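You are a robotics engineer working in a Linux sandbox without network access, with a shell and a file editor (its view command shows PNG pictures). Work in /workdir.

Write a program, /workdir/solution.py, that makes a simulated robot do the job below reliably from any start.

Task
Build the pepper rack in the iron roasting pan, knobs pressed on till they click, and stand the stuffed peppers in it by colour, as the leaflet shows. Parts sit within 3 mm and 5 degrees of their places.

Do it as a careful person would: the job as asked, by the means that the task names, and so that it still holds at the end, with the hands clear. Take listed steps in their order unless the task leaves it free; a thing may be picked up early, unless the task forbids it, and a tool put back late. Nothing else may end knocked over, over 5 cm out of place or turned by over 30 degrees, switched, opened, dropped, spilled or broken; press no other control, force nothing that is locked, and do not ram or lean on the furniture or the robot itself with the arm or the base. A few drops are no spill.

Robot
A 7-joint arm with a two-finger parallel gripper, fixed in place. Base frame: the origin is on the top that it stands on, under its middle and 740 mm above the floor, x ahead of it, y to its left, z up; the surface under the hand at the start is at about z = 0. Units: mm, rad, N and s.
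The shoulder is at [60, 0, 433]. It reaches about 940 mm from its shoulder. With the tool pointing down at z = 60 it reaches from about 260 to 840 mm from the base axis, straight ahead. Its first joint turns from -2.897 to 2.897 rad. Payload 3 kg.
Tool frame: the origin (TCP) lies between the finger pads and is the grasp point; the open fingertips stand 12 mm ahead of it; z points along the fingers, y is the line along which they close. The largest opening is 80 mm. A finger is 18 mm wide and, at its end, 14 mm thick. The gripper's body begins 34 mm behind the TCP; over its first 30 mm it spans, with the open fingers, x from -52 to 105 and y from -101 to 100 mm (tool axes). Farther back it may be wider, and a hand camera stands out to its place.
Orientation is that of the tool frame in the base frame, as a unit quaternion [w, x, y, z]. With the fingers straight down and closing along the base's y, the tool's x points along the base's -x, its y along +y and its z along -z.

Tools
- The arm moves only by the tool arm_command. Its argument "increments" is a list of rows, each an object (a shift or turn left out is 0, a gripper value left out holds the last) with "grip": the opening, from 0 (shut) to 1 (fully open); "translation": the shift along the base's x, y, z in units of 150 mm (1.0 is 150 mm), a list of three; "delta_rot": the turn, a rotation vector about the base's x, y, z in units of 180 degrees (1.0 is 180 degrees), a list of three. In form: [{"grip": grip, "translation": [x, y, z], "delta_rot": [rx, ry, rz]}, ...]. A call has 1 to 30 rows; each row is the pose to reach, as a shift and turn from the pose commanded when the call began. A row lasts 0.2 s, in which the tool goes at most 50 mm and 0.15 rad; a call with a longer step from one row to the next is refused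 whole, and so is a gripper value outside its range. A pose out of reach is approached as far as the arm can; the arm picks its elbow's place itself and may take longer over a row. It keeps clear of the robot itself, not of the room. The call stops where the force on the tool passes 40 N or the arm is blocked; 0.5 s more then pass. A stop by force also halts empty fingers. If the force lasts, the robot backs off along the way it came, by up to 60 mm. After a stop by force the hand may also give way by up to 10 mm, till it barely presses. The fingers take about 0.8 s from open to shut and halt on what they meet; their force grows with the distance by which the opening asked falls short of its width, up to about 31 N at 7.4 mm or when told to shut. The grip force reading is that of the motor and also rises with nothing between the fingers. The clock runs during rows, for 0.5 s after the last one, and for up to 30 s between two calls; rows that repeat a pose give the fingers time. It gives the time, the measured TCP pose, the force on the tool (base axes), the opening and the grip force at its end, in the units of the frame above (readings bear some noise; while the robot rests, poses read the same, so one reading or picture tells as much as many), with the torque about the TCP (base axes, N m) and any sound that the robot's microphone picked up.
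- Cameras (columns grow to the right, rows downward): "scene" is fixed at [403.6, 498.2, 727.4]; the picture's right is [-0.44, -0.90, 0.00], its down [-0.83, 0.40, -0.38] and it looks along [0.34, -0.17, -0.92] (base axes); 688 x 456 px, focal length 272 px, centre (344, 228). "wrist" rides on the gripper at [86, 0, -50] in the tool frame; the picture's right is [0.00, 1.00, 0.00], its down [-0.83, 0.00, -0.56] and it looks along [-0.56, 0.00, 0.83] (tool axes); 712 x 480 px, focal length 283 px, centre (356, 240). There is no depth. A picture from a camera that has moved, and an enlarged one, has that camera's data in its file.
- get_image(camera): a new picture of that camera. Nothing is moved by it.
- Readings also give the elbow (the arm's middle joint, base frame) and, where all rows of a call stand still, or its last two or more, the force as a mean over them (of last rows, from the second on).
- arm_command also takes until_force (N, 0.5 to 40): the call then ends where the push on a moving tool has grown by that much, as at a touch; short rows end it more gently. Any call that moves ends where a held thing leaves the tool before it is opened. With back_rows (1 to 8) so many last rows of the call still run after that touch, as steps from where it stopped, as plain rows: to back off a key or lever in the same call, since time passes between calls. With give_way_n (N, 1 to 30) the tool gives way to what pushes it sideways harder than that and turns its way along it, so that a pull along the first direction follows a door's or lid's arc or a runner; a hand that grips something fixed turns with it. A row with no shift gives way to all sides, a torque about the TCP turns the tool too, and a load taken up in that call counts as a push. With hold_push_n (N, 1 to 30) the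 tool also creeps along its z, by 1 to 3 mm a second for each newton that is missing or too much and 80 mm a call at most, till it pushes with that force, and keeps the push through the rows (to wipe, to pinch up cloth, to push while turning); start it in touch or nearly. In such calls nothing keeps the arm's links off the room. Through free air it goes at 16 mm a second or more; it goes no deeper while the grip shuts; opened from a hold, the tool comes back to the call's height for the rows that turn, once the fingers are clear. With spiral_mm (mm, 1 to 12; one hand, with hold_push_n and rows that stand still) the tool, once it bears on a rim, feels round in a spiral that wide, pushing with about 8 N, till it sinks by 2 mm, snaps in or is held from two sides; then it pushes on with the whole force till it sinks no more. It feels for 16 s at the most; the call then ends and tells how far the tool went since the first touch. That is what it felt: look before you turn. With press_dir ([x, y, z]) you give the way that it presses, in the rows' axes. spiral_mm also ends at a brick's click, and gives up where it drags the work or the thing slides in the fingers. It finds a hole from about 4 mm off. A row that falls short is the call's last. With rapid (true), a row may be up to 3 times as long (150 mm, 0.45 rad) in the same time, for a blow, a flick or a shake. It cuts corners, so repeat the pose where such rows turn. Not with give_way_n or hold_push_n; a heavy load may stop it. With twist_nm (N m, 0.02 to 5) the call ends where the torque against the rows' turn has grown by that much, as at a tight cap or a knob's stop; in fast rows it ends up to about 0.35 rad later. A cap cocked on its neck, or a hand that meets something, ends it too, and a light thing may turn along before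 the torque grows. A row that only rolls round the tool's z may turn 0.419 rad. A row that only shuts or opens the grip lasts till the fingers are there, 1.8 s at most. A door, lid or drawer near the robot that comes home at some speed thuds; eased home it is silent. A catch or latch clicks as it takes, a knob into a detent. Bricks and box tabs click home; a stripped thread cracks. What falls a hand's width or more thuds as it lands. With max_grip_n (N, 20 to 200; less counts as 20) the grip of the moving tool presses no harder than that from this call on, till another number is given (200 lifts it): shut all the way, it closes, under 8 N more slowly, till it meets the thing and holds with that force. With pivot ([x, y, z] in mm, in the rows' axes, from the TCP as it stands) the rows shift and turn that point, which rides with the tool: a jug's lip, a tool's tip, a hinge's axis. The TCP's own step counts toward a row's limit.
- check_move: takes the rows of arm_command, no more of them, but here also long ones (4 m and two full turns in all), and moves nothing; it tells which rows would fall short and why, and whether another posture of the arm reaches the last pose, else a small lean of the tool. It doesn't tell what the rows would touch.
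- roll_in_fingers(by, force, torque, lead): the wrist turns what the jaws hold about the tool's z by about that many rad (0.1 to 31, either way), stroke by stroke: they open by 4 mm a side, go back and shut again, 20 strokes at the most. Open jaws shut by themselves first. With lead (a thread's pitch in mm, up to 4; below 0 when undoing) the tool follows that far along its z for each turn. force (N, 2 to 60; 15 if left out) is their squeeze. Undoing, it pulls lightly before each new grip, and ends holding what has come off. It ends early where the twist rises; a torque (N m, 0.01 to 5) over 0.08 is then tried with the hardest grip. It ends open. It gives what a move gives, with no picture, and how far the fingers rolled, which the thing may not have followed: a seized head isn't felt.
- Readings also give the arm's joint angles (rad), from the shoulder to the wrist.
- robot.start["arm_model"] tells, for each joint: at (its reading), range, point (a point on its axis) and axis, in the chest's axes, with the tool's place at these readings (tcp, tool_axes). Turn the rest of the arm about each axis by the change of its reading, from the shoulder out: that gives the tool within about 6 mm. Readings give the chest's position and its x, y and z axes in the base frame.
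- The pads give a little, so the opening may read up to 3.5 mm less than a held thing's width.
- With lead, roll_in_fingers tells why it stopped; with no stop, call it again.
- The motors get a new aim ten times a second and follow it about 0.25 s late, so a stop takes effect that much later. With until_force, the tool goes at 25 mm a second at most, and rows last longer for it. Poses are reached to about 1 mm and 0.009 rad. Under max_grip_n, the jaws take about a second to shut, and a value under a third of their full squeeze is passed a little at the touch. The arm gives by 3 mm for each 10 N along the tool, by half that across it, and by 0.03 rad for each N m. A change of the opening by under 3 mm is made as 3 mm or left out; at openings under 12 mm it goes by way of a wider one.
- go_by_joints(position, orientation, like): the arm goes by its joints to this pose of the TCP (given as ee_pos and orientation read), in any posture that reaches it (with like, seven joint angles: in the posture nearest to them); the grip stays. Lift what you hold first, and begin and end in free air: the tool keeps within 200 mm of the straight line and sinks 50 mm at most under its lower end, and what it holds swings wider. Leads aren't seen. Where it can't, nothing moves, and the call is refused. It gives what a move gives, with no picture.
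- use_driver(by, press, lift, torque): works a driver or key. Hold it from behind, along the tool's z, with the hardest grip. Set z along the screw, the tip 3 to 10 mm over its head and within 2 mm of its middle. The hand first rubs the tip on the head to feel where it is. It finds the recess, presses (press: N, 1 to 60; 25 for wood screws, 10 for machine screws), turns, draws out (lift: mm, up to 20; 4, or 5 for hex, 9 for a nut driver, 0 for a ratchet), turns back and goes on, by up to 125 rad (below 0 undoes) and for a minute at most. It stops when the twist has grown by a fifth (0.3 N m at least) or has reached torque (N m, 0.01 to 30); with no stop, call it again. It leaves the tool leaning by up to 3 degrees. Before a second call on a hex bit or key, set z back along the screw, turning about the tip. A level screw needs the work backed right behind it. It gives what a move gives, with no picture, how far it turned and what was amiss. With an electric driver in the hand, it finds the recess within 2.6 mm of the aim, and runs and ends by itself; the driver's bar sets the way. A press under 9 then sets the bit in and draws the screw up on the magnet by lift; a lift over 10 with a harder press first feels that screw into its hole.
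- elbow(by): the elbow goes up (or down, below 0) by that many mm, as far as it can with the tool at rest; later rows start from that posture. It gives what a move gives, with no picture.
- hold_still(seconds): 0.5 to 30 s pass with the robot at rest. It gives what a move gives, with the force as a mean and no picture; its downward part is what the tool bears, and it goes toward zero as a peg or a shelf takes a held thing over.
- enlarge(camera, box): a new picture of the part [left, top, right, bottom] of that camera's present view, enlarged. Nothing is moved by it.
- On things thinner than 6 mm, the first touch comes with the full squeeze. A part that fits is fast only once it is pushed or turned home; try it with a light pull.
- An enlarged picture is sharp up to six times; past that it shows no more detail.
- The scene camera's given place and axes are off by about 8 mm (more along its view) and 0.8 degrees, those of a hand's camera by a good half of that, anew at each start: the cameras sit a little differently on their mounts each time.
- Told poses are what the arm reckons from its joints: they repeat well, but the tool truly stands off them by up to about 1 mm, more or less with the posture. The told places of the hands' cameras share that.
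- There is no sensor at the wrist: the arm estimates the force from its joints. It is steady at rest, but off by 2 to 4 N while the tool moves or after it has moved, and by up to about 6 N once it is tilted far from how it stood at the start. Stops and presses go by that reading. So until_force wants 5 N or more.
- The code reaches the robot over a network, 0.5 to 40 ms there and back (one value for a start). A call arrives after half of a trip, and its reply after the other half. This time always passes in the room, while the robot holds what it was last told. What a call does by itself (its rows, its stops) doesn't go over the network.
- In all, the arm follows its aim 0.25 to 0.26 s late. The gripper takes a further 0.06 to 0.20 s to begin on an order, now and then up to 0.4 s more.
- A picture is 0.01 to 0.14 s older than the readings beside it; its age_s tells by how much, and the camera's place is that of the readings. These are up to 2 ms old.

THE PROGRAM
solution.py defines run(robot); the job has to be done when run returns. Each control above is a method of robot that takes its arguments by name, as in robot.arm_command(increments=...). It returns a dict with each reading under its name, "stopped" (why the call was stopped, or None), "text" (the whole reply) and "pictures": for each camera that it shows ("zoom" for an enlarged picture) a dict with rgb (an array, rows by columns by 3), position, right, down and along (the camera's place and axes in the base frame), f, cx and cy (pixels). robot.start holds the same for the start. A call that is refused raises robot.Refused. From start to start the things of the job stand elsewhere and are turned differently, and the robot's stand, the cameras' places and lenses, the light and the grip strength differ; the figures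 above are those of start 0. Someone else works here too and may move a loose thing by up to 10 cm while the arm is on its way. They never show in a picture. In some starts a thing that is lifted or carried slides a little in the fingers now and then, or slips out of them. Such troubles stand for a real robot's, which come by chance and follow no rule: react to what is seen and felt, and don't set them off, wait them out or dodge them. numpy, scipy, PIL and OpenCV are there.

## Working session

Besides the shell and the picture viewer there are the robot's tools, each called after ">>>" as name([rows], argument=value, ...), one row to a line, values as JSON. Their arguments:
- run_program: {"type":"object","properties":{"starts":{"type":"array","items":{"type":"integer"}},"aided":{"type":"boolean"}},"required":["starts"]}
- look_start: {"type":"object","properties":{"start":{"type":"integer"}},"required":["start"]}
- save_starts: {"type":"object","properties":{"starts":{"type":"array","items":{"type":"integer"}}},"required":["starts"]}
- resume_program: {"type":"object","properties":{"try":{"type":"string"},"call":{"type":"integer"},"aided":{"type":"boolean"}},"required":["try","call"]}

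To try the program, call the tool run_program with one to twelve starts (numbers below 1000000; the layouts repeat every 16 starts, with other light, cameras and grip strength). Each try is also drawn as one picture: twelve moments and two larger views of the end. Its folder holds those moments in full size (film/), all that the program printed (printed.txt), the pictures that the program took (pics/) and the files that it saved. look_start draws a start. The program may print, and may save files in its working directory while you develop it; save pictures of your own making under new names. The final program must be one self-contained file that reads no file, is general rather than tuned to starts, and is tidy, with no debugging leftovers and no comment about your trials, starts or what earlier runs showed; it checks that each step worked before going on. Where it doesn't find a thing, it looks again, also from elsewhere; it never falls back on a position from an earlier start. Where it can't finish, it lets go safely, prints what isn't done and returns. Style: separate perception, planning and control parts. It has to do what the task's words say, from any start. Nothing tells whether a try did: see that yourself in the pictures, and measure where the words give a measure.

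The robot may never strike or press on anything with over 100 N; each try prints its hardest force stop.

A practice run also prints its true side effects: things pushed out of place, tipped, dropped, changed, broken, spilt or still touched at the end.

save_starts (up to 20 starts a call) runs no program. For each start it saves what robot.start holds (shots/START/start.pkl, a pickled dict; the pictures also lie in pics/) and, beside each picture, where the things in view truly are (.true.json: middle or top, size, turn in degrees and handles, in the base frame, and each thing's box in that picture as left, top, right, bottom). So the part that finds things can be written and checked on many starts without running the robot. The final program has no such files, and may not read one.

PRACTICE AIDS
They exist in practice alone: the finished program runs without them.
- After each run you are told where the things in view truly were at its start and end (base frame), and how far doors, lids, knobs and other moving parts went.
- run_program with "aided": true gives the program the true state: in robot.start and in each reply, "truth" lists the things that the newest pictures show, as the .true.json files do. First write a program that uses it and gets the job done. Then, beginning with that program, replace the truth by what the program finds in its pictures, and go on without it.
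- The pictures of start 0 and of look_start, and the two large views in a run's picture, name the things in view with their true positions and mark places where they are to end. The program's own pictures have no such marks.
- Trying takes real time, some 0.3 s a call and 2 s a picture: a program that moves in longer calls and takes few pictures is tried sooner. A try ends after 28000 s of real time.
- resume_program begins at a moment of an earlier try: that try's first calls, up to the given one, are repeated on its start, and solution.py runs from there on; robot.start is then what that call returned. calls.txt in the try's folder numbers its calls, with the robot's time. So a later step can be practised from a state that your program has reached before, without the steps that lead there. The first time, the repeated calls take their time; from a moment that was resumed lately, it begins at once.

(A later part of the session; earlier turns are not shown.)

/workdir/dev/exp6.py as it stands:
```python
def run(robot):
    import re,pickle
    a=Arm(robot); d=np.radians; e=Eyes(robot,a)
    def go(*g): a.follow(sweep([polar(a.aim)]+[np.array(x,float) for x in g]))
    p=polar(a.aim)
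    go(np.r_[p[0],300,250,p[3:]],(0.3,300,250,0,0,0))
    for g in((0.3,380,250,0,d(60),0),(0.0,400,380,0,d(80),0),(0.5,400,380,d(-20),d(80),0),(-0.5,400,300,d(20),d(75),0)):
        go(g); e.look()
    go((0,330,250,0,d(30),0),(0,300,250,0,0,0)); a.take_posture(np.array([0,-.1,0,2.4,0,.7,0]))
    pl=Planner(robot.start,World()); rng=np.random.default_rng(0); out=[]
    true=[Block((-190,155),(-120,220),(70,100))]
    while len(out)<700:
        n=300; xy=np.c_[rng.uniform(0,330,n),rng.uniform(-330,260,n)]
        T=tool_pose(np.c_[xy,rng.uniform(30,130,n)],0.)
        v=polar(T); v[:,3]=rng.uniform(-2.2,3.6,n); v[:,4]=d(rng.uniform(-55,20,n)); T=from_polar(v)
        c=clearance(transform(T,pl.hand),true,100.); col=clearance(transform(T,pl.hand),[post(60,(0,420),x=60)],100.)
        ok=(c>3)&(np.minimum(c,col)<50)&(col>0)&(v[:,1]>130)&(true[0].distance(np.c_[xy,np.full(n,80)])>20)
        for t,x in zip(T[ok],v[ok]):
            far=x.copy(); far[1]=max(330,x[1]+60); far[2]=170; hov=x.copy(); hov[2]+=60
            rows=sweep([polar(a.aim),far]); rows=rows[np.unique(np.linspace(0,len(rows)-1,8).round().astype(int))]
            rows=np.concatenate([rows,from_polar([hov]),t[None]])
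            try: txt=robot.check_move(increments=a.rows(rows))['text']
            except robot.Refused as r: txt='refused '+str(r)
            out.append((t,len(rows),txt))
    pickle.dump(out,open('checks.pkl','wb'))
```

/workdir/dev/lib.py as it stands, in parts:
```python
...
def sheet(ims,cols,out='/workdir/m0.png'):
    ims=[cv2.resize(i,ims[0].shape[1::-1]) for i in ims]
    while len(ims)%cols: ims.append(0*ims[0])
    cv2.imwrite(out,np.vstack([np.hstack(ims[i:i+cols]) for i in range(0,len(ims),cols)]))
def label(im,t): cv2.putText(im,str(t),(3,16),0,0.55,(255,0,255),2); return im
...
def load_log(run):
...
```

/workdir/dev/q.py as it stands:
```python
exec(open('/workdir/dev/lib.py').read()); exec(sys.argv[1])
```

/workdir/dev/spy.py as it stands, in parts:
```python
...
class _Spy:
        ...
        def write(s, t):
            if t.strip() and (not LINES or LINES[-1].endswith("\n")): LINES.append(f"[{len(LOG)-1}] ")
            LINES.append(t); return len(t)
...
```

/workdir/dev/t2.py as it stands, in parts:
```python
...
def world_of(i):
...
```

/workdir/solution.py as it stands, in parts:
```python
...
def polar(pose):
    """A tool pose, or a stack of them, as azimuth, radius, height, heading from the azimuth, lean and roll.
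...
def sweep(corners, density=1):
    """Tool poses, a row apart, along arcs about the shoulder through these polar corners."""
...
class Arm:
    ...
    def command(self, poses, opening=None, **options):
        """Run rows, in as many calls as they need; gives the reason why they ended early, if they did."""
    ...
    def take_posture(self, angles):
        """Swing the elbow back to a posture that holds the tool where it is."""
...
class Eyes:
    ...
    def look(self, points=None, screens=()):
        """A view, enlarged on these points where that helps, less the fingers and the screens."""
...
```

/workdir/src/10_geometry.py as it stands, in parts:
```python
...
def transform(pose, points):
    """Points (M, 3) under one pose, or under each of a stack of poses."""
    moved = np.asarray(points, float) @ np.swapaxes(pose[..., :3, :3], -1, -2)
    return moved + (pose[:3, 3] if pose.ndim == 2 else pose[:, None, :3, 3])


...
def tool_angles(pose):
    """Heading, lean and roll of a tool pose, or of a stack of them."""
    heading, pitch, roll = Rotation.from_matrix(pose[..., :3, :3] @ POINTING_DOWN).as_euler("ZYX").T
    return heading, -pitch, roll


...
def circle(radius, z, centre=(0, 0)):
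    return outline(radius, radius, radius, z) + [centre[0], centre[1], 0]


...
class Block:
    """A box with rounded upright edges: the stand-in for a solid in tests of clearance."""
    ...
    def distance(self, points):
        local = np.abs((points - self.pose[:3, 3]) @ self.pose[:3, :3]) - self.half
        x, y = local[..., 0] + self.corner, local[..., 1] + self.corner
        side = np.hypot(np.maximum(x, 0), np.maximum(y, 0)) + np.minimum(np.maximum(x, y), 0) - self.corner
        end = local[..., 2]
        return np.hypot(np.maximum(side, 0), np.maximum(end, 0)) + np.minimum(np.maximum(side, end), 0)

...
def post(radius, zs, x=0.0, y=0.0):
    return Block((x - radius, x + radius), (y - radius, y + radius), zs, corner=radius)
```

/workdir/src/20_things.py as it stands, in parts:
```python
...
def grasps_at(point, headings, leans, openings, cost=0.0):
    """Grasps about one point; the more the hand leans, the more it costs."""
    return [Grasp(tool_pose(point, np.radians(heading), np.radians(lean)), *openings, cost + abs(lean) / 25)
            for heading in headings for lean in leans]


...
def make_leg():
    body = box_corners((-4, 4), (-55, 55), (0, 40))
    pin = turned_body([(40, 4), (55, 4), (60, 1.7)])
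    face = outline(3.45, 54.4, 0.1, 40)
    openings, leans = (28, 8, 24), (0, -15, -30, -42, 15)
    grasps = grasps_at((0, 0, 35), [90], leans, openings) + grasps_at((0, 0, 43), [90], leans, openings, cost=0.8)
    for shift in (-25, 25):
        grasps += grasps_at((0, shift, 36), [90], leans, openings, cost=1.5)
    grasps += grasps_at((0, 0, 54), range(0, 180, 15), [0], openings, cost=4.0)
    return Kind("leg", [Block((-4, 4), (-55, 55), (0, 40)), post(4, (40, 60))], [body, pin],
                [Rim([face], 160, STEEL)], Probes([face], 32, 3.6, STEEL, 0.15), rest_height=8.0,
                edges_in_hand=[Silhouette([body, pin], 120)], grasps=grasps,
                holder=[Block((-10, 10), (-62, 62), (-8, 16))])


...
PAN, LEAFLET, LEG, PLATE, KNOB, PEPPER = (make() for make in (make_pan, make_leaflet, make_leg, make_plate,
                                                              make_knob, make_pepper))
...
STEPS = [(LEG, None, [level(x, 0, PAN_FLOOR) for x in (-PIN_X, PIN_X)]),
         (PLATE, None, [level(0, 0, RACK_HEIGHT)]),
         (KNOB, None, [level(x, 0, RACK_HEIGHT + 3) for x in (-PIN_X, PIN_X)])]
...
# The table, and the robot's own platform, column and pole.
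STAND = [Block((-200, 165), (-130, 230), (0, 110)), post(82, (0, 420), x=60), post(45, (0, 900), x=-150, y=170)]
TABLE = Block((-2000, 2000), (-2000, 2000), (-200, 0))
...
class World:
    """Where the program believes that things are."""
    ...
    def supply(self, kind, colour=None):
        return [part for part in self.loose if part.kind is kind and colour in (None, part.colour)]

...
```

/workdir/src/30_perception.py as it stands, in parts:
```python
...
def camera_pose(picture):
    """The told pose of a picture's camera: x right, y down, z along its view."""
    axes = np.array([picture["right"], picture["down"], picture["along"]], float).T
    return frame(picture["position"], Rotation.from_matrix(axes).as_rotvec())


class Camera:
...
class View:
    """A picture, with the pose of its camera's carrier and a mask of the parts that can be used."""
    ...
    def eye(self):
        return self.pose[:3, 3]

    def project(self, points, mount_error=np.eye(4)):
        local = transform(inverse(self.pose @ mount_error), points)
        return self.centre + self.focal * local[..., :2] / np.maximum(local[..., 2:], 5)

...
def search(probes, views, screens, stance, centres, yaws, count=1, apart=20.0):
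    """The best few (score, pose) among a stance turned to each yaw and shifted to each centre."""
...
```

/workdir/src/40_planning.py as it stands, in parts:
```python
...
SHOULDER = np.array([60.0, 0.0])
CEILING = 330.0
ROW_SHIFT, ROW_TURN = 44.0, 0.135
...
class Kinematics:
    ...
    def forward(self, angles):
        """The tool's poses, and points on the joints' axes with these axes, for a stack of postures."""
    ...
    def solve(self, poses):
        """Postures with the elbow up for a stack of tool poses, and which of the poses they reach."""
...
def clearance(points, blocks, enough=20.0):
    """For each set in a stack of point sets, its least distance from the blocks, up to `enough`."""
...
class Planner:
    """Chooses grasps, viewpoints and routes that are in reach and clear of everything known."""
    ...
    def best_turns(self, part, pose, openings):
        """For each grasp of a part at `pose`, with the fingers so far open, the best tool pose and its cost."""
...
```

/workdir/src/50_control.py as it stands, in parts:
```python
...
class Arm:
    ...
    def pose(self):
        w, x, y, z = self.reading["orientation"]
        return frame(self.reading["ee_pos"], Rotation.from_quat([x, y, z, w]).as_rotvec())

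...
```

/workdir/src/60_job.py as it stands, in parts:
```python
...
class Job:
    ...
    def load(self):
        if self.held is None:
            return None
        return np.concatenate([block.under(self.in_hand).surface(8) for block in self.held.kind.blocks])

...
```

```bash
cd /workdir && python dev/q.py "
l=load_log('010_start15'); print(l[2][2]['text'][:900])
for i in range(16):
    s=pickle.load(open(f'shots/{i}/start.pkl','rb')); print(i,s['ee_pos'],np.round(s['pictures']['scene']['position']),end=' | ')
"
```

```text
time_s: 8.9
ee_pos: [417.5, 110.4, 249.9]
orientation: [0.459, -0.132, 0.876, 0.067]
wrist_force: [1.7, -1.2, -0.8]
moment: [0.1, 0.07, -0.04]
gripper_width: 80.0
finger_force: 0.0
joint angles: [-0.784, -1.014, 1.702, 2.962, 2.861, 0.716, -1.778]
elbow: [-77.0, 251.1, 590.8]
out of reach, approached as far as the arm can: row 8 (row 8: joint 5 at its end (1 is at the shoulder); short by 6.0 mm and 0.087 rad)
joints allow a turn about the tool's z of: [3.84, -1.047]
chest position: [-0.1, -0.0, 433.0]
chest axes: [[1.0, 0.0, 0.0], [0.0, 1.0, 0.0], [0.0, 0.0, 1.0]]
0 [315.6, 374.3, 254.7] [404. 498. 727.] | 1 [419.9, 120.8, 336.0] [  53. -493.  726.] | 2 [394.5, -354.2, 335.0] [397. 494. 729.] | 3 [451.7, -40.3, 331.4] [  56. -497.  569.] | 4 [455.5, -166.1, 310.5] [224. 492. 571.] | 5 [262.4, 381.2, 249.3] [395. 645. 569.] | 6 [497.2, 245.0, 266.3] [222. 494. 568.] | 7 [303.4, -378.7, 257.2] [401. 494. 729.] | 8 [472.6, -108.2, 312.6] [399. 495. 728.] | 9 [558.4, 48.7, 246.0] [403. 644. 729.] | 10 [442.1, 277.9, 328.3] [ 225. -494.  730.] | 11 [450.2, 332.7, 316.7] [ 51. 494. 728.] | 12 [406.2, 145.2, 330.5] [  55. -497.  728.] | 13 [484.7, 280.1, 287.0] [222. 643. 730.] | 14 [515.9, 217.3, 269.2] [  54. -497.  568.] | 15 [261.5, 483.1, 278.0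] [ 402. -642.  731.] | 
```

```bash
cd /workdir && python dev/q.py "
s=pickle.load(open('shots/15/start.pkl','rb')); K=Kinematics(s); d=np.radians
for g in((1.2,560,300,d(-60),d(50),0),(1.2,560,400,d(-69),d(75),0),(0.9,520,250,d(-60),d(70),0),(-1.0,520,380,d(60),d(75),0)):
    print(K.solve(from_polar([g])))
print(K.points,K.axes,K.zero,K.tool)
"
python - <<'EOF'
p='/workdir/dev/exp6.py'; s=open(p).read()
s=s.replace("""go(np.r_[p[0],300,250,p[3:]],(0.3,300,250,0,0,0))""","go((1.2,560,300,d(-60),0,0))")
s=s.replace("((0.3,380,250,0,d(60),0),(0.0,400,380,0,d(80),0),(0.5,400,380,d(-20),d(80),0),(-0.5,400,300,d(20),d(75),0))","((1.2,560,300,d(-60),d(50),0),(1.2,560,420,d(-69),d(75),0),(1.0,540,250,d(-70),d(70),0))")
s=s.replace("go((0,330,250,0,d(30),0),(0,300,250,0,0,0))","go((1.0,500,250,d(-70),0,0),(0.8,330,250,0,0,0),(0,300,250,0,0,0))")
open(p,'w').write(s)
EOF
cat src/[0-5]*.py dev/exp6.py dev/spy.py > solution.py
```

```text
(array([[ 1.45,  0.2 , -0.1 ,  2.28, -1.3 ,  0.82,  2.06]]), array([False]))
(array([[ 1.59,  0.17, -0.06,  2.2 , -1.4 ,  1.35,  2.06]]), array([False]))
(array([[ 1.27,  0.33, -0.07,  2.37, -1.61,  1.14,  2.06]]), array([False]))
(array([[-1.38,  0.04,  0.05,  2.42,  1.55,  1.24, -2.43]]), array([ True]))
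[[ 59.9   0.  433. ]
 [ 59.9   0.  433. ]
 [ 78.6  45.2 745.2]
 [110.  120.4 732.4]
 [227.7 401.9 485.1]
 [227.7 401.9 485.1]
 [261.7 483.1 378.1]] [[ 0.    0.    1.  ]
 [-0.92  0.38  0.  ]
 [ 0.06  0.14  0.99]
 [-0.92  0.39 -0.  ]
 [ 0.24  0.58 -0.78]
 [-0.92  0.39  0.  ]
 [-0.    0.   -1.  ]] [ 1.18  0.16 -0.    2.31  0.    0.68  1.17] [[ -1.   -0.   -0.  261.6]
 [ -0.    1.   -0.  483. ]
 [  0.    0.   -1.  278.1]
 [  0.    0.    0.    1. ]]
```

>>> run_program(starts=[15], aided=true)

```text
start 15: the program ran to its end; ended at 5 s after 4 calls; force stops 0; side effects: none; picture: runs/011_start15/film.png
truly, at the start (base frame, mm): iron roasting pan middle [264.0, 178.0, 10.0], turned -89.0 degrees; rack leg middle [215.0, -27.0, 38.0], turned -89.0 degrees; rack leg middle [216.0, -97.0, 38.0], turned -89.0 degrees; holed plate middle [366.0, -129.0, 29.0], turned -89.0 degrees; stuffed pepper middle [230.0, 549.0, 40.0], turned -90.0 degrees; stuffed pepper middle [286.0, 493.0, 40.0], turned -90.0 degrees; stuffed pepper middle [286.0, 381.0, 40.0], turned -90.0 degrees; stuffed pepper middle [342.0, 437.0, 40.0], turned -90.0 degrees; stuffed pepper middle [230.0, 493.0, 40.0], turned -90.0 degrees; stuffed pepper middle [230.0, 381.0, 40.0], turned -90.0 degrees; stuffed pepper middle [342.0, 549.0, 40.0], turned -90.0 degrees; stuffed pepper middle [286.0, 437.0, 40.0], turned -90.0 degrees; stuffed pepper middle [230.0, 437.0, 40.0], turned -90.0 degrees; stuffed pepper middle [286.0, 549.0, 40.0], turned -90.0 degrees; stuffed pepper middle [342.0, 381.0, 40.0], turned -90.0 degrees; wooden knob middle [245.0, -170.0, 24.0], turned 1.0 degrees
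truly, at the end (base frame, mm): iron roasting pan middle [264.0, 178.0, 10.0], turned -89.0 degrees; rack leg middle [215.0, -27.0, 38.0], turned -89.0 degrees; rack leg middle [216.0, -97.0, 38.0], turned -89.0 degrees; holed plate middle [366.0, -129.0, 29.0], turned -89.0 degrees; stuffed pepper middle [230.0, 549.0, 40.0], turned -90.0 degrees; stuffed pepper middle [286.0, 493.0, 40.0], turned -90.0 degrees; stuffed pepper middle [286.0, 381.0, 40.0], turned -90.0 degrees; stuffed pepper middle [342.0, 437.0, 40.0], turned -90.0 degrees; stuffed pepper middle [230.0, 493.0, 40.0], turned -90.0 degrees; stuffed pepper middle [230.0, 381.0, 40.0], turned -90.0 degrees; stuffed pepper middle [342.0, 549.0, 40.0], turned -90.0 degrees; stuffed pepper middle [286.0, 437.0, 40.0], turned -90.0 degrees; stuffed pepper middle [230.0, 437.0, 40.0], turned -90.0 degrees; stuffed pepper middle [286.0, 549.0, 40.0], turned -90.0 degrees; stuffed pepper middle [342.0, 381.0, 40.0], turned -90.0 degrees; wooden knob middle [245.0, -170.0, 24.0], turned 1.0 degrees
cpu 0 calls 5              ~~~~~~~~^^^^^^^^^^^^^^^^^^^^^^^^^^^^^^^^^^^^^^^^^^^^^^^^^^^^^^
  File "solution.py", line 906, in follow
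    raise Setback(f"a move ended early: {ended[:90]}")
<run_path>.Setback: a move ended early: out of reach, approached as far as the arm can
```

```bash
cd /workdir && python dev/q.py "
l=load_log('011_start15'); print(l[-1][2]['text'][150:500])
s=pickle.load(open('shots/15/start.pkl','rb')); K=Kinematics(s); d=np.radians; print(K.low,K.high)
G=np.array([(0.9,520,280,d(150),0,0),(0.9,560,300,d(150),d(-80),0),(0.9,560,330,d(150),d(-115),0),(1.3,620,400,d(140),d(-110),0),(1.1,620,450,d(140),d(-100),0),(0.9,520,280,d(150),0,0)])
a,ok=K.solve(from_polar(G)); print(a,ok)
"
```

```text
dth: 80.0
finger_force: 0.0
joint angles: [2.812, 0.66, -1.461, 2.286, -0.848, 0.721, 2.066]
elbow: [-104.0, 143.0, 676.8]
out of reach, approached as far as the arm can: row 4 (row 4: the arm would meet the robot's body; short by 31.0 mm and 0.122 rad)
joints allow a turn about the tool's z of: [0.0, -5.934]
chest position: [-0.2, -0.0, 433.0]
che
[-2.84 -1.71 -2.84  0.52 -2.84 -0.56 -3.63] [2.84 1.71 2.84 3.02 2.84 3.1  2.06]
[[ 0.9   0.14  0.    2.32  0.    0.68 -2.62]
 [ 1.2   0.2  -0.12  2.48 -2.32  1.05 -0.32]
 [-0.16  1.1   1.03  2.52  2.84  2.09 -1.  ]
 [ 1.03  0.36  0.52  2.6   2.84  1.94 -0.46]
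 [ 1.18  0.11  0.15  2.62  2.84  1.57 -0.52]
 [ 0.9   0.14  0.    2.32  0.    0.68 -2.62]] [ True  True False False False  True]
```

```bash
cd /workdir && python dev/q.py "
s=pickle.load(open('shots/15/start.pkl','rb')); K=Kinematics(s); d=np.radians
G=np.array([(0.8,330,280,0,0,0),(-1.0,330,280,0,0,0),(-1.2,520,300,d(75),0,0),(-1.2,520,300,d(75),d(55),0),(-1.2,520,440,d(75),d(75),0),(-0.9,520,220,d(80),d(70),0),(-1.2,520,300,d(75),0,0)])
a,ok=K.solve(sweep(G)); print(ok.all(),a[:,5].min(),abs(a[:,2]).max())
"
python - <<'EOF'
p='/workdir/dev/exp6.py'; s=open(p).read()
s=s.replace("go((1.2,560,300,d(-60),0,0))","go((0.8,330,280,0,0,0),(-1.0,330,280,0,0,0),(-1.2,520,300,d(75),0,0)); a.take_posture(np.array([-1.2,.1,0,2.3,0,.7,-1.3]))")
s=s.replace("((1.2,560,300,d(-60),d(50),0),(1.2,560,420,d(-69),d(75),0),(1.0,540,250,d(-70),d(70),0))","((-1.2,520,300,d(75),d(55),0),(-1.2,520,440,d(75),d(75),0),(-0.9,520,220,d(80),d(70),0))")
s=s.replace("        go(g); e.look()","        a.command(sweep([polar(a.aim),np.array(g)])); e.look()")
s=s.replace("go((1.0,500,250,d(-70),0,0),(0.8,330,250,0,0,0),(0,300,250,0,0,0))","a.command(sweep([polar(a.aim),np.array((-1.2,520,300,d(75),0,0))])); go((-.8,330,250,0,0,0),(0,300,250,0,0,0))")
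open(p,'w').write(s)
EOF
cat src/[0-5]*.py dev/exp6.py dev/spy.py > solution.py
```

```text
True 0.6021041112672508 0.06029953954977758
```

>>> run_program(starts=[15], aided=true)

```text
start 15: the program ran to its end; ended at 24 s after 12 calls; force stops 0; side effects: none; picture: runs/012_start15/film.png
truly, at the start (base frame, mm): iron roasting pan middle [264.0, 178.0, 10.0], turned -89.0 degrees; rack leg middle [215.0, -27.0, 38.0], turned -89.0 degrees; rack leg middle [216.0, -97.0, 38.0], turned -89.0 degrees; holed plate middle [366.0, -129.0, 29.0], turned -89.0 degrees; stuffed pepper middle [230.0, 549.0, 40.0], turned -90.0 degrees; stuffed pepper middle [286.0, 493.0, 40.0], turned -90.0 degrees; stuffed pepper middle [286.0, 381.0, 40.0], turned -90.0 degrees; stuffed pepper middle [342.0, 437.0, 40.0], turned -90.0 degrees; stuffed pepper middle [230.0, 493.0, 40.0], turned -90.0 degrees; stuffed pepper middle [230.0, 381.0, 40.0], turned -90.0 degrees; stuffed pepper middle [342.0, 549.0, 40.0], turned -90.0 degrees; stuffed pepper middle [286.0, 437.0, 40.0], turned -90.0 degrees; stuffed pepper middle [230.0, 437.0, 40.0], turned -90.0 degrees; stuffed pepper middle [286.0, 549.0, 40.0], turned -90.0 degrees; stuffed pepper middle [342.0, 381.0, 40.0], turned -90.0 degrees; wooden knob middle [245.0, -170.0, 24.0], turned 1.0 degrees
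truly, at the end (base frame, mm): iron roasting pan middle [264.0, 178.0, 10.0], turned -89.0 degrees; rack leg middle [215.0, -27.0, 38.0], turned -89.0 degrees; rack leg middle [216.0, -97.0, 38.0], turned -89.0 degrees; holed plate middle [366.0, -129.0, 29.0], turned -89.0 degrees; stuffed pepper middle [230.0, 549.0, 40.0], turned -90.0 degrees; stuffed pepper middle [230.0, 493.0, 40.0], turned -90.0 degrees; stuffed pepper middle [230.0, 381.0, 40.0], turned -90.0 degrees; wooden knob middle [245.0, -170.0, 24.0], turned 1.0 degrees; wooden knob middle [186.0, -221.0, 24.0], turned 165.0 degrees; ribbed parts board middle [301.0, -130.0, 11.0], turned -89.0 degrees; rack leaflet middle [574.0, 248.0, 133.0], turned -86.0 degrees
cpu 0 calls 13 solution.py", line 1000, in run
    T=tool_pose(np.c_[xy,rng.uniform(30,130,n)],0.)
  File "solution.py", line 73, in tool_pose
    pose[..., :3, 3] = position
    ~~~~^^^^^^^^^^^^
ValueError: could not broadcast input array from shape (300,3) into shape (3,)
```

```bash
cd /workdir && sed -i 's/rng.uniform(30,130,n)\],0.)/rng.uniform(30,130,n)],np.zeros(n))/' dev/exp6.py && cat src/[0-5]*.py dev/exp6.py dev/spy.py > solution.py && python dev/q.py "
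calls('012_start15'); l=load_log('012_start15'); pics('012_start15',[i for i,x in enumerate(l) if x[0]=='get_image'],2,(712,480))"
```

```text
0 start 0  0.0 [261.5, 483.1, 278.0] [0.0, 0.0, 0.0] 80.0    
1 arm_comm 30  6.5 [252.0, -460.9, 297.9] [-0.8, 0.0, 0.4] 80.0    
2 arm_comm 2  7.4 [248.5, -484.9, 300.1] [0.0, 0.5, 0.4] 80.0    
3 go_by_jo 0  11.2 [248.4, -484.4, 300.0] [0.1, -0.5, -0.7] 80.0    
4 arm_comm 9  13.5 [248.5, -484.4, 299.6] [2.6, -0.5, -1.6] 80.0    
5 get_image
6 arm_comm 5  15.1 [248.5, -484.1, 440.4] [2.4, -0.3, 0.0] 80.0    
7 get_image
8 arm_comm 8  17.2 [382.6, -407.2, 220.1] [3.6, 0.9, 0.8] 80.0    
9 get_image
10 arm_comm 11  19.9 [248.4, -484.4, 300.3] [0.5, -0.9, -0.7] 80.0    
11 arm_comm 15  23.4 [359.6, -0.2, 249.7] [1.0, 0.9, 1.0] 80.0    
12 go_by_jo 0  24.5 [360.0, 0.0, 250.4] [-0.6, -1.0, 0.3] 80.0    
```

View /workdir/m0.png

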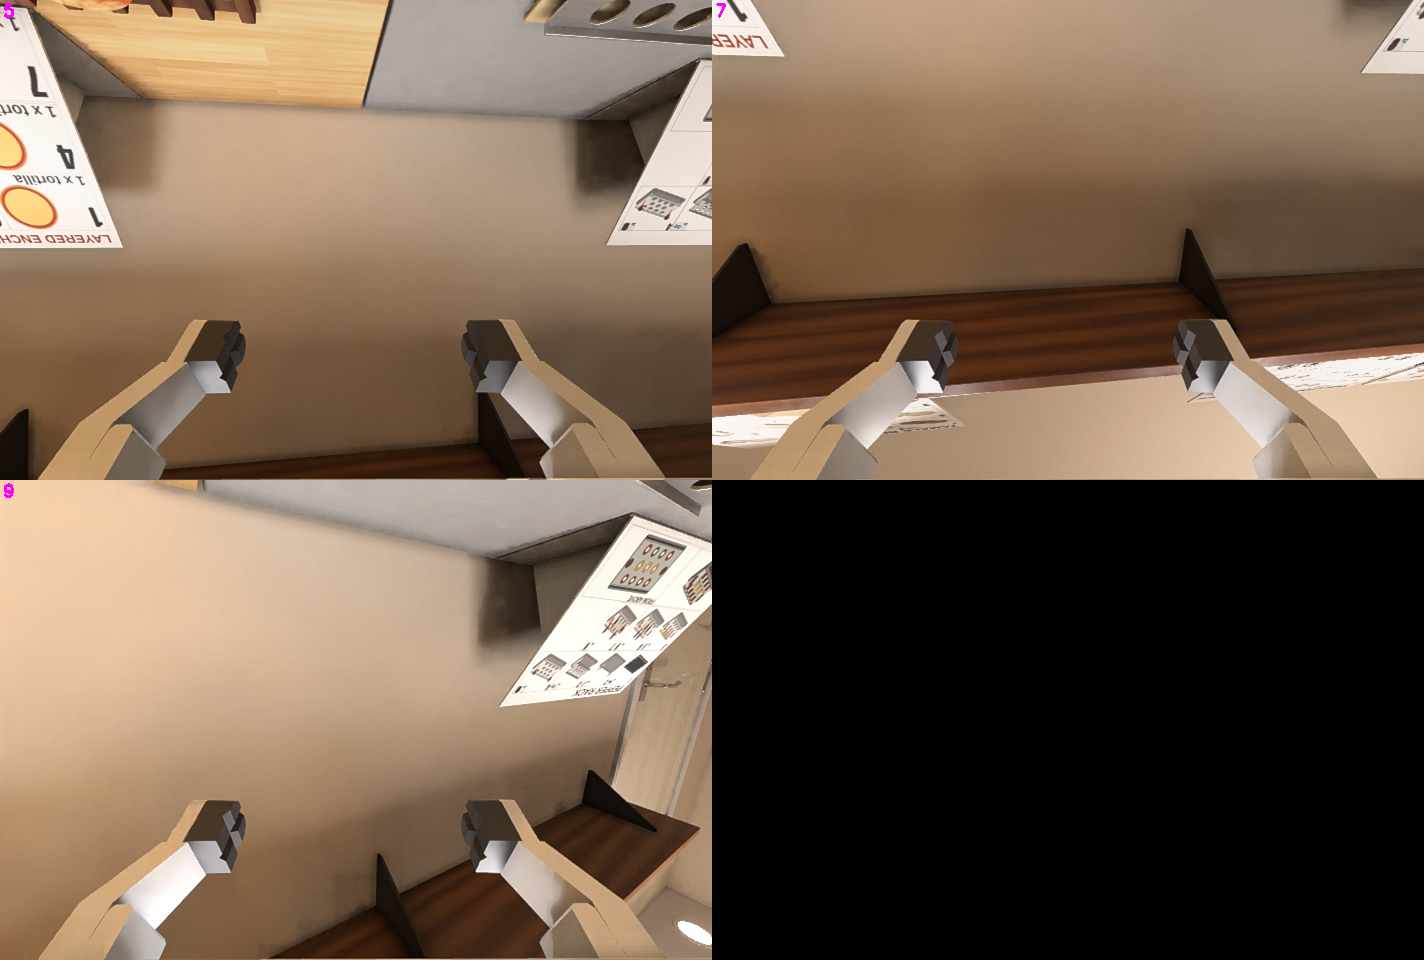

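>>> run_program(starts=[15], aided=true)

```text
start 15: the program ran to its end; ended at 34 s after 777 calls; force stops 0; side effects: none; picture: runs/013_start15/film.png
truly, at the start (base frame, mm): iron roasting pan middle [264.0, 178.0, 10.0], turned -89.0 degrees; rack leg middle [215.0, -27.0, 38.0], turned -89.0 degrees; rack leg middle [216.0, -97.0, 38.0], turned -89.0 degrees; holed plate middle [366.0, -129.0, 29.0], turned -89.0 degrees; stuffed pepper middle [230.0, 549.0, 40.0], turned -90.0 degrees; stuffed pepper middle [286.0, 493.0, 40.0], turned -90.0 degrees; stuffed pepper middle [286.0, 381.0, 40.0], turned -90.0 degrees; stuffed pepper middle [342.0, 437.0, 40.0], turned -90.0 degrees; stuffed pepper middle [230.0, 493.0, 40.0], turned -90.0 degrees; stuffed pepper middle [230.0, 381.0, 40.0], turned -90.0 degrees; stuffed pepper middle [342.0, 549.0, 40.0], turned -90.0 degrees; stuffed pepper middle [286.0, 437.0, 40.0], turned -90.0 degrees; stuffed pepper middle [230.0, 437.0, 40.0], turned -90.0 degrees; stuffed pepper middle [286.0, 549.0, 40.0], turned -90.0 degrees; stuffed pepper middle [342.0, 381.0, 40.0], turned -90.0 degrees; wooden knob middle [245.0, -170.0, 24.0], turned 1.0 degrees
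truly, at the end (base frame, mm): iron roasting pan middle [264.0, 178.0, 10.0], turned -89.0 degrees; rack leg middle [215.0, -27.0, 38.0], turned -89.0 degrees; rack leg middle [216.0, -97.0, 38.0], turned -89.0 degrees; holed plate middle [366.0, -129.0, 29.0], turned -89.0 degrees; stuffed pepper middle [230.0, 549.0, 40.0], turned -90.0 degrees; stuffed pepper middle [230.0, 493.0, 40.0], turned -90.0 degrees; stuffed pepper middle [230.0, 381.0, 40.0], turned -90.0 degrees; wooden knob middle [245.0, -170.0, 24.0], turned 1.0 degrees; wooden knob middle [186.0, -221.0, 24.0], turned 165.0 degrees; ribbed parts board middle [301.0, -130.0, 11.0], turned -89.0 degrees; rack leaflet middle [574.0, 248.0, 133.0], turned -86.0 degrees
cpu 2 calls 778
```

```bash
cd /workdir && cat > dev/t4.py <<'EOF'
exec(open('/workdir/dev/lib.py').read())
import re
l=load_log('012_start15')
def hit(i,u,v,ax,val):
    p=l[i][2]['pictures']['wrist']; T=camera_pose(p); d=T[:3,:3]@[(u-p['cx'])/p['f'],(v-p['cy'])/p['f'],1]; return T[:3,3]+d*(val-T[ax,3])/d[ax]
w=hit(5,363,107,2,0); print('wall',w,hit(5,580,119,2,0),hit(9,480,77,2,0))
X=w[0]
print('bracket',hit(7,476,230,0,X),hit(7,468,281,0,X),hit(9,380,375,0,X),hit(9,377,426,0,X),hit(9,592,291,0,X)); Z=hit(7,468,281,0,X)[2]
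print('tip',hit(7,525,329,2,Z),hit(9,656,350,2,Z),'front',hit(7,0,405,2,Z),hit(7,700,341,2,Z),hit(9,699,347,2,Z))
s=pickle.load(open('shots/15/start.pkl','rb')); pl=Planner(s,World())
K=pl.kinematics; _,P,A=K.forward(np.array([[0.445,0.157,0.117,2.131,0.18,1.251,0.396]])); n=np.array([np.cos(.77),np.sin(.77),0]); print(np.c_[P[0]@n,P[0][:,2]])
C=pickle.load(open('runs/013_start15/checks.pkl','rb')); T=np.array([c[0] for c in C]); res=[]
for t,n,txt in C:
    m=re.search(r'fall short: row ([\d, ]+)\(row (\d+): ([^;]+)',txt)
    res.append('ok' if not m or n not in map(int,m[1].replace(',',' ').split()) else 'body' if 'body' in m[3] else 'other')
res=np.array(res); print({k:(res==k).sum() for k in set(res)})
c=clearance(transform(T,pl.hand),[Block((-190,155),(-120,220),(70,100))],150.); col=clearance(transform(T,pl.hand),[post(60,(0,420),x=60)],150.)
for lo in range(0,60,5):
    m=(c>=lo)&(c<lo+5)&(col>45); m2=(col>=lo)&(col<lo+5)&(c>45)
    print(lo,[(res[m]==k).sum() for k in('ok','body','other')],[(res[m2]==k).sum() for k in('ok','body','other')])
pickle.dump((T,res),open('dev/checks.pkl','wb'))
EOF
python dev/t4.py | sed 's/np.int64//g'
```

```text
wall [ 686.93 -422.5     0.  ] [689.61  33.1    0.  ] [701.99  15.56   0.  ]
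bracket [ 686.93 -194.04  537.38] [ 686.93 -195.08  650.73] [ 686.93 -191.65  528.58] [ 686.93 -195.57  643.7 ] [686.93 604.59 532.15]
tip [ 522.02 -184.05  650.73] [524.3  627.   650.73] front [ 459.92 -862.08  650.73] [466.86  56.04 650.73] [471.32 754.21 650.73]
[[ 43.   433.  ]
 [ 43.   433.  ]
 [ 89.79 745.13]
 [169.55 732.29]
 [506.61 542.53]
 [506.61 542.53]
 [549.67 411.01]]
{np.str_('other'): (164), np.str_('ok'): (499), np.str_('body'): (102)}
0 [(7), (2), (2)] [(0), (0), (5)]
5 [(20), (4), (4)] [(0), (0), (0)]
10 [(40), (3), (2)] [(0), (1), (5)]
15 [(41), (3), (1)] [(0), (1), (4)]
20 [(46), (0), (4)] [(0), (0), (7)]
25 [(45), (5), (6)] [(1), (2), (4)]
30 [(63), (1), (5)] [(1), (1), (1)]
35 [(69), (2), (7)] [(6), (5), (2)]
40 [(55), (5), (5)] [(4), (1), (3)]
45 [(57), (5), (9)] [(5), (2), (4)]
50 [(1), (2), (1)] [(2), (1), (1)]
55 [(0), (0), (1)] [(2), (0), (2)]
```

```bash
cd /workdir && cat > dev/t5.py <<'EOF'
exec(open('/workdir/dev/lib.py').read())
T,res=pickle.load(open('dev/checks.pkl','rb')); s=pickle.load(open('shots/15/start.pkl','rb')); pl=Planner(s,World())
P=transform(T,pl.hand); B=Block((-190,155),(-120,220),(70,100)); D=B.distance(P); j=D.argmin(1); c=D.min(1); near=P[np.arange(len(P)),j]
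im=np.full((700,1400,3),255,np.uint8)
def px(x,y,o=0): return (int(o+350-y),int(450-x))
for o in(0,700): cv2.rectangle(im,px(-190,-120,o),px(155,220,o),(0,0,0)); cv2.circle(im,px(60,0,o),60,(0,0,0))
col={'ok':(0,160,0),'body':(0,0,255),'other':(255,0,0)}
for t,r,n,cc in zip(T,res,near,c):
    if cc<30: cv2.circle(im,px(*n[:2]),3,col[r],-1 if n[2]<105 else 1)
    cv2.circle(im,px(*t[:2,3],700),3,col[r],-1)
cv2.imwrite('m0.png',im)
a,ok=pl.kinematics.solve(T)
for k in col: print(k,ok[res==k].mean())
C=pickle.load(open('runs/013_start15/checks.pkl','rb'))
for i in np.flatnonzero((res=='body')&(c<25))[:14]: print(T[i][:3,3].round(),np.degrees(polar(T[i])[3:5]).round(),c[i].round(),near[i].round(),C[i][1],C[i][2][18:100])
print()
for i in np.flatnonzero((res=='ok')&(c<8))[:10]: print(T[i][:3,3].round(),np.degrees(polar(T[i])[3:5]).round(),c[i].round(),near[i].round(),C[i][1],C[i][2][:100])
EOF
python dev/t5.py
```

```text
ok 0.6813627254509018
body 0.5098039215686274
other 0.3475609756097561
[142. 250.  74.] [97.  6.] 7.0 [152. 175. 107.] 10 row 10 (row 10: the arm would meet the robot's body; short by 44.0 mm and 0.0 rad;
[264. -56.  83.] [-9. 14.] 3.0 [158. -26. 100.] 7 row 6, 7 (row 6: the arm would meet the robot's body; short by 27.0 mm and 0.0 rad
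[214.  -1.  98.] [ 68. -47.] 5.0 [149.  70. 105.] 10 row 9, 10 (row 9: the arm would meet the robot's body; short by 33.0 mm and 0.0 ra
[189.  22.  49.] [-18. -38.] 25.0 [180. -64.  90.] 9 row 8, 9 (row 8: the arm would meet the robot's body; short by 12.0 mm and 0.0 rad
[ 42. 249.  78.] [-39.   1.] 13.0 [ 88. 190. 113.] 10 row 10 (row 10: the arm would meet the robot's body; short by 39.0 mm and 0.0 rad;
[  97. -173.  116.] [ 76. -48.] 23.0 [ 139. -117.  123.] 10 row 10 (row 10: the arm would meet the robot's body; short by 4.0 mm and 0.0 rad; 
[ 128. -173.   70.] [ 44. -54.] 15.0 [ 166. -127.  108.] 10 row 10 (row 10: the arm would meet the robot's body; short by 50.0 mm and 0.0 rad;
[  79. -181.   88.] [-112.  -12.] 18.0 [  71. -104.  118.] 10 row 8, 9, 10 (row 8: the arm would meet the robot's body; short by 8.0 mm and 0.83
[233. -90.  99.] [-119.  -21.] 24.0 [158. -36. 124.] 10 row 9, 10 (row 9: the arm would meet the robot's body; short by 10.0 mm and 0.0 ra
[193. -92.  71.] [93. -6.] 4.0 [145. -33. 104.] 10 row 9, 10 (row 9: the arm would meet the robot's body; short by 38.0 mm and 0.0 ra
[ 110. -158.   99.] [55. 10.] 24.0 [  10. -120.  124.] 10 row 9, 10 (row 9: the arm would meet the robot's body; short by 39.0 mm and 0.0 ra
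[229.  59.  86.] [70. 13.] 15.0 [142.  30. 115.] 10 row 9, 10 (row 9: the arm would meet the robot's body; short by 25.0 mm and 0.0 ra
[ 151. -215.   50.] [117. -12.] 7.0 [ 100. -127.   94.] 10 row 10 (row 10: the arm would meet the robot's body; short by 7.0 mm and 0.0 rad; 
[ 64. 249. 112.] [169. -38.] 14.0 [ 31. 187. 114.] 10 row 7, 8, 9, 10 (row 7: the arm would meet the robot's body; short by 45.0 mm and 

[222. 226.  49.] [-94. -25.] 4.0 [159. 152.  89.] 10 every row is in reach
[267. -28.  86.] [-94. -50.] 7.0 [161. -39. 103.] 10 every row is in reach
[  75. -192.   71.] [ 41. -18.] 7.0 [ 149. -122.  107.] 10 every row is in reach
[  79. -254.   72.] [-21.  16.] 5.0 [ 101. -123.  104.] 10 every row is in reach
[ 259. -143.   39.] [-85.  -4.] 7.0 [ 162. -119.  100.] 10 every row is in reach
[258.  68.  58.] [-100.  -48.] 6.0 [161.  32.  87.] 10 every row is in reach
[   2. -223.   60.] [159. -28.] 8.0 [ -45. -127.  104.] 10 every row is in reach
[226. 132.  72.] [-117.    9.] 3.0 [150. 145. 103.] 10 every row is in reach
[ 177. -252.   73.] [-19.  16.] 6.0 [ 147. -123.  105.] 10 every row is in reach
[255. -95.  40.] [ 91. -14.] 8.0 [163. -54.  92.] 10 every row is in reach
```

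View /workdir/m0.png

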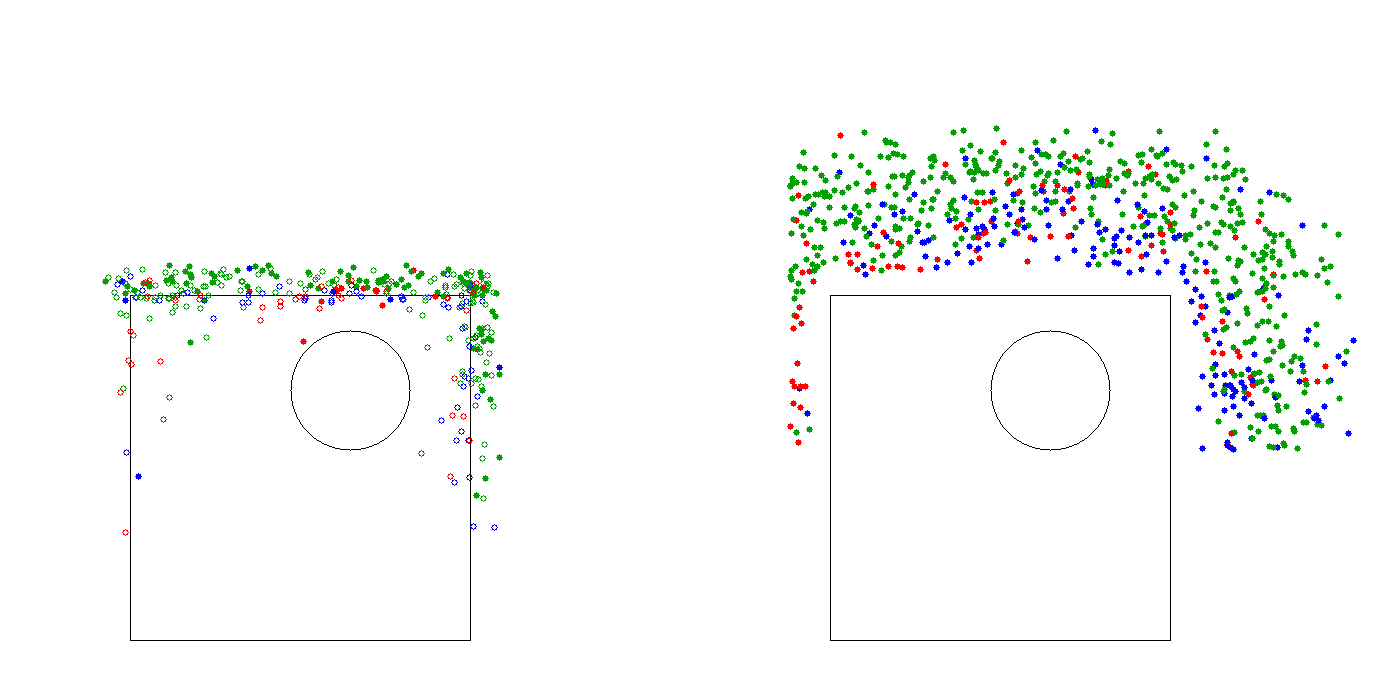

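```bash
cd /workdir && cat > dev/t6.py <<'EOF'
exec(open('/workdir/dev/lib.py').read())
ims=[]
for i in (0,1,2,3,4,5,7,10,11,12,14,15):
    s=pickle.load(open(f'shots/{i}/start.pkl','rb')); p=s['pictures']['scene']; v=View(p,Camera(np.eye(4)),camera_pose(p)); im=v.rgb[:,:,::-1].copy()
    u=v.project(np.array([(-190,-120,100),(155,-120,100),(155,220,100),(-190,220,100.)])); cv2.polylines(im,[u.astype(np.int32)],True,(255,255,0),1)
    c=v.project(np.array([[60,40,100.]]))[0]; 
    ims.append(label(cv2.resize(cv2.getRectSubPix(im,(300,240),(float(np.clip(c[0],150,538)),float(np.clip(c[1],120,336)))),(450,360)),i))
sheet(ims,4)
EOF
python dev/t6.py
```

```text
(no output)
```

View /workdir/m0.png

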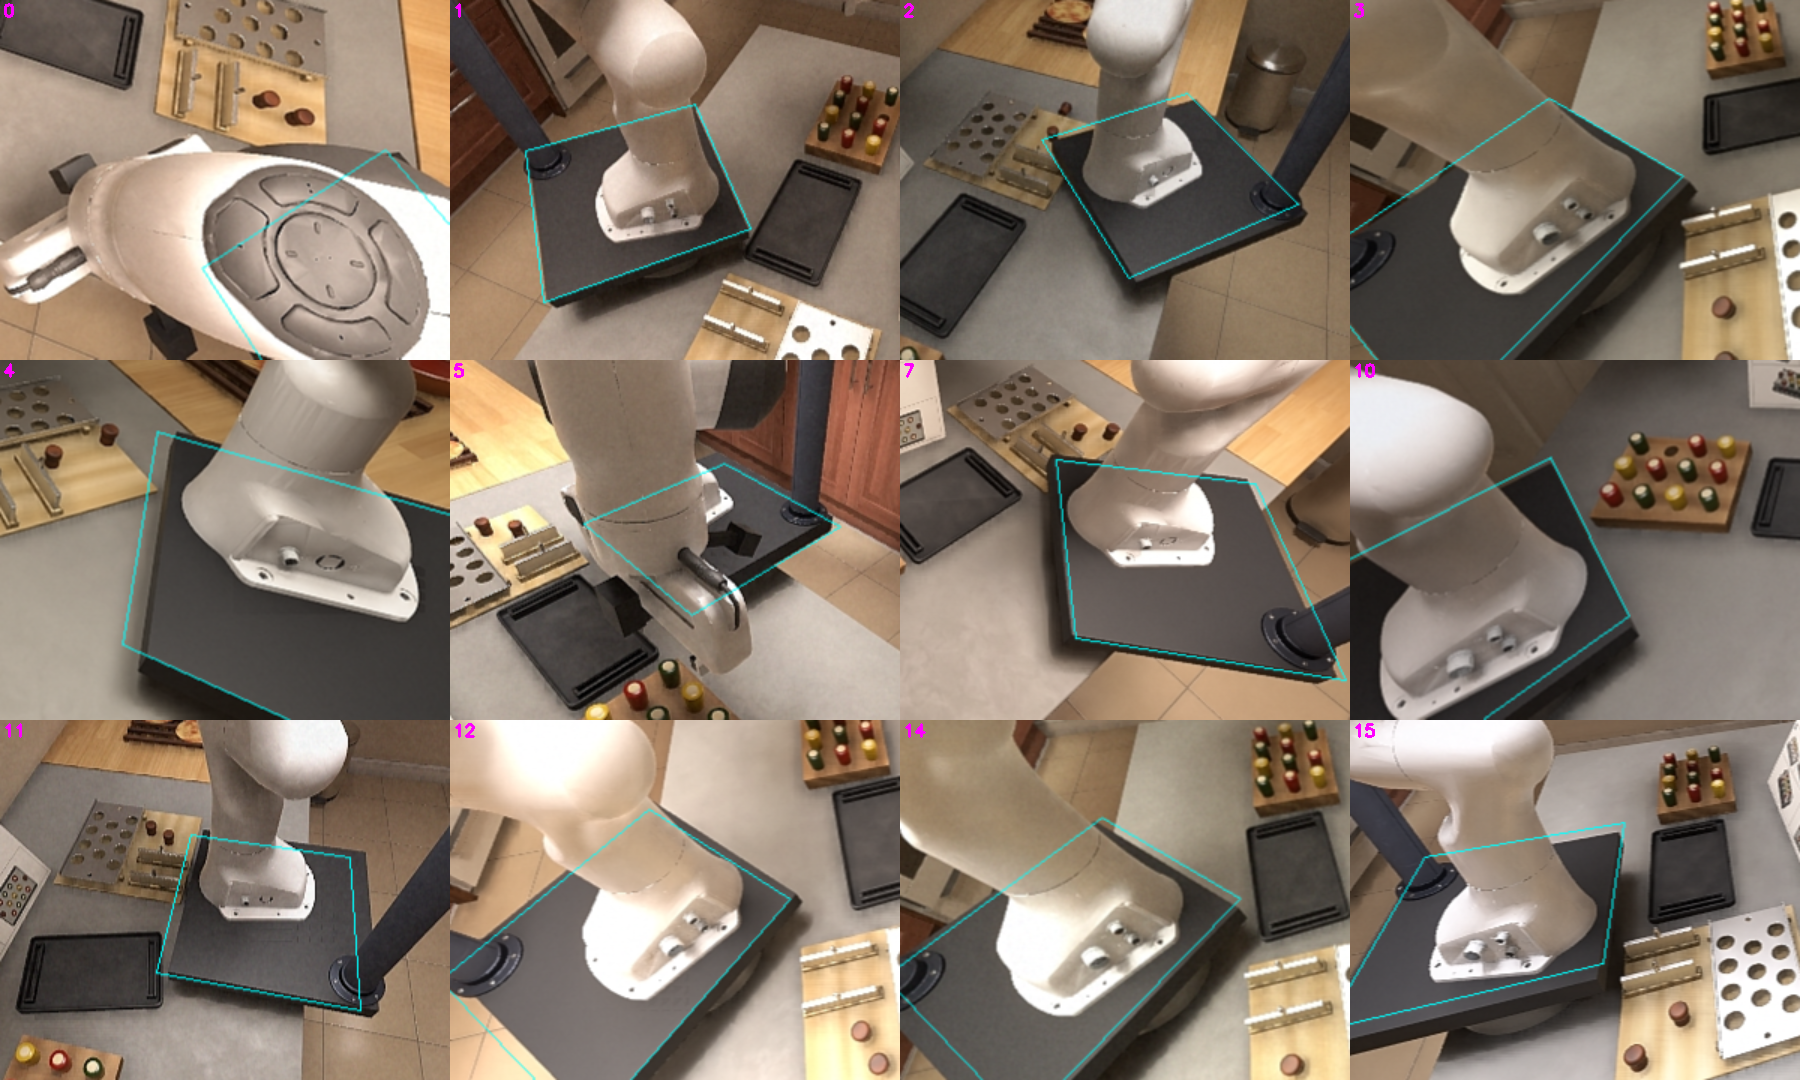

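```bash
cd /workdir && python - <<'EOF'
p='/workdir/src/20_things.py'; s=open(p).read()
s=s.replace("STAND = [Block((-200, 165), (-130, 230), (0, 110)), post(82, (0, 420), x=60), post(45, (0, 900), x=-150, y=170)]",
"STAND = [Block((-195, 153), (-122, 222), (0, 102)), post(82, (0, 420), x=60), post(45, (0, 900), x=-150, y=170)]")
s=s.replace("""    grasps += grasps_at((0, 0, 54), range(0, 180, 15), [0], openings, cost=4.0)
""","""    grasps += grasps_at((0, 0, 54), range(0, 180, 15), [0], openings, cost=3.0)
    grasps += grasps_at((0, 0, 56), range(0, 180, 15), [-15, -30], openings, cost=3.0)
""")
open(p,'w').write(s)
p='/workdir/src/40_planning.py'; s=open(p).read()
s=s.replace("CEILING = 330.0","CEILING = 260.0")
open(p,'w').write(s)
EOF
cat > dev/t7.py <<'EOF'
exec(open('dev/t2.py').read().split("if __name__")[0])
for i in map(int,sys.argv[1:]):
    s=pickle.load(open(f'shots/{i}/start.pkl','rb')); w=world_of(i); pl=Planner(s,w); G=LEG.grasps
    parts=w.supply(LEG); out=[]
    pk=[pl.best_turns(p,p.pose,[g.opening for g in G])[1] for p in parts]
    ps=[pl.best_turns(parts[0],w.pan.pose@st,[g.release for g in G])[1] for st in STEPS[0][2]]
    gc=np.array([g.cost for g in G])
    for a,A in enumerate(pk):
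        for b,B in enumerate(ps):
            c=A+B+gc; j=c.argmin(); g=G[j]
            out.append(f'{a}>{b} '+(f'{c[j]:.1f} {g.tool[1:3,3].astype(int).tolist()} h{np.degrees(tool_angles(g.tool)[0]):.0f} l{np.degrees(tool_angles(g.tool)[1]):.0f}' if np.isfinite(c[j]) else f'-- ({np.isfinite(A).sum()},{np.isfinite(B).sum()})'))
    print(i,' | '.join(out))
EOF
(python dev/t7.py 0 1 2 3 4 5 6 7 > /tmp/a &  python dev/t7.py 8 9 10 11 12 13 14 15 > /tmp/b; wait); cat /tmp/a /tmp/b
```

```text
0 0>0 3.8 [0, 56] h150 l-15 | 0>1 2.2 [0, 43] h90 l-15 | 1>0 5.1 [0, 56] h0 l-15 | 1>1 2.7 [0, 43] h90 l-30
1 0>0 5.4 [0, 56] h45 l-30 | 0>1 2.8 [0, 43] h90 l-42 | 1>0 4.8 [0, 56] h45 l-30 | 1>1 2.8 [0, 43] h90 l-30
2 0>0 6.3 [0, 56] h105 l-30 | 0>1 2.9 [0, 43] h90 l-42 | 1>0 6.5 [0, 56] h105 l-30 | 1>1 2.9 [0, 43] h90 l-42
3 0>0 6.4 [0, 56] h30 l-30 | 0>1 3.1 [0, 43] h90 l-42 | 1>0 5.1 [0, 56] h30 l-30 | 1>1 3.1 [0, 43] h90 l-42
4 0>0 3.8 [0, 56] h150 l-15 | 0>1 2.2 [0, 43] h90 l-15 | 1>0 4.7 [0, 56] h135 l-30 | 1>1 2.7 [0, 43] h90 l-30
5 0>0 5.4 [0, 56] h60 l-30 | 0>1 2.8 [0, 43] h90 l-42 | 1>0 4.8 [0, 56] h60 l-30 | 1>1 2.7 [0, 43] h90 l-30
6 0>0 3.7 [0, 56] h150 l-15 | 0>1 2.1 [0, 43] h90 l-15 | 1>0 4.3 [0, 56] h150 l-30 | 1>1 2.6 [0, 43] h90 l-30
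7 0>0 6.1 [0, 56] h90 l-30 | 0>1 2.7 [0, 43] h90 l-42 | 1>0 5.1 [0, 56] h45 l-30 | 1>1 2.8 [0, 43] h90 l-42
8 0>0 3.9 [0, 56] h150 l-15 | 0>1 2.3 [0, 43] h90 l-15 | 1>0 5.1 [0, 56] h105 l-30 | 1>1 2.8 [0, 43] h90 l-30
9 0>0 4.0 [0, 56] h150 l-15 | 0>1 2.4 [0, 43] h90 l-15 | 1>0 5.4 [0, 56] h0 l-15 | 1>1 3.0 [0, 43] h90 l-30
10 0>0 3.0 [0, 43] h90 l-0 | 0>1 1.6 [0, 43] h90 l-0 | 1>0 3.0 [0, 43] h90 l-0 | 1>1 1.6 [0, 43] h90 l-0
11 0>0 3.4 [0, 43] h90 l-42 | 0>1 -- (6,4) | 1>0 3.2 [0, 43] h90 l-42 | 1>1 -- (15,4)
12 0>0 5.1 [0, 56] h60 l-30 | 0>1 2.7 [0, 43] h90 l-30 | 1>0 4.7 [0, 56] h75 l-30 | 1>1 2.3 [0, 43] h90 l-30
13 0>0 3.8 [0, 56] h150 l-15 | 0>1 2.1 [0, 43] h90 l-15 | 1>0 4.9 [0, 56] h150 l-30 | 1>1 2.7 [0, 43] h90 l-30
14 0>0 5.3 [0, 56] h45 l-30 | 0>1 2.8 [0, 43] h90 l-42 | 1>0 4.8 [0, 56] h45 l-30 | 1>1 2.6 [0, 43] h90 l-30
15 0>0 -- (3,35) | 0>1 3.5 [0, 43] h90 l-42 | 1>0 6.8 [0, 56] h75 l-30 | 1>1 3.2 [0, 43] h90 l-42
```

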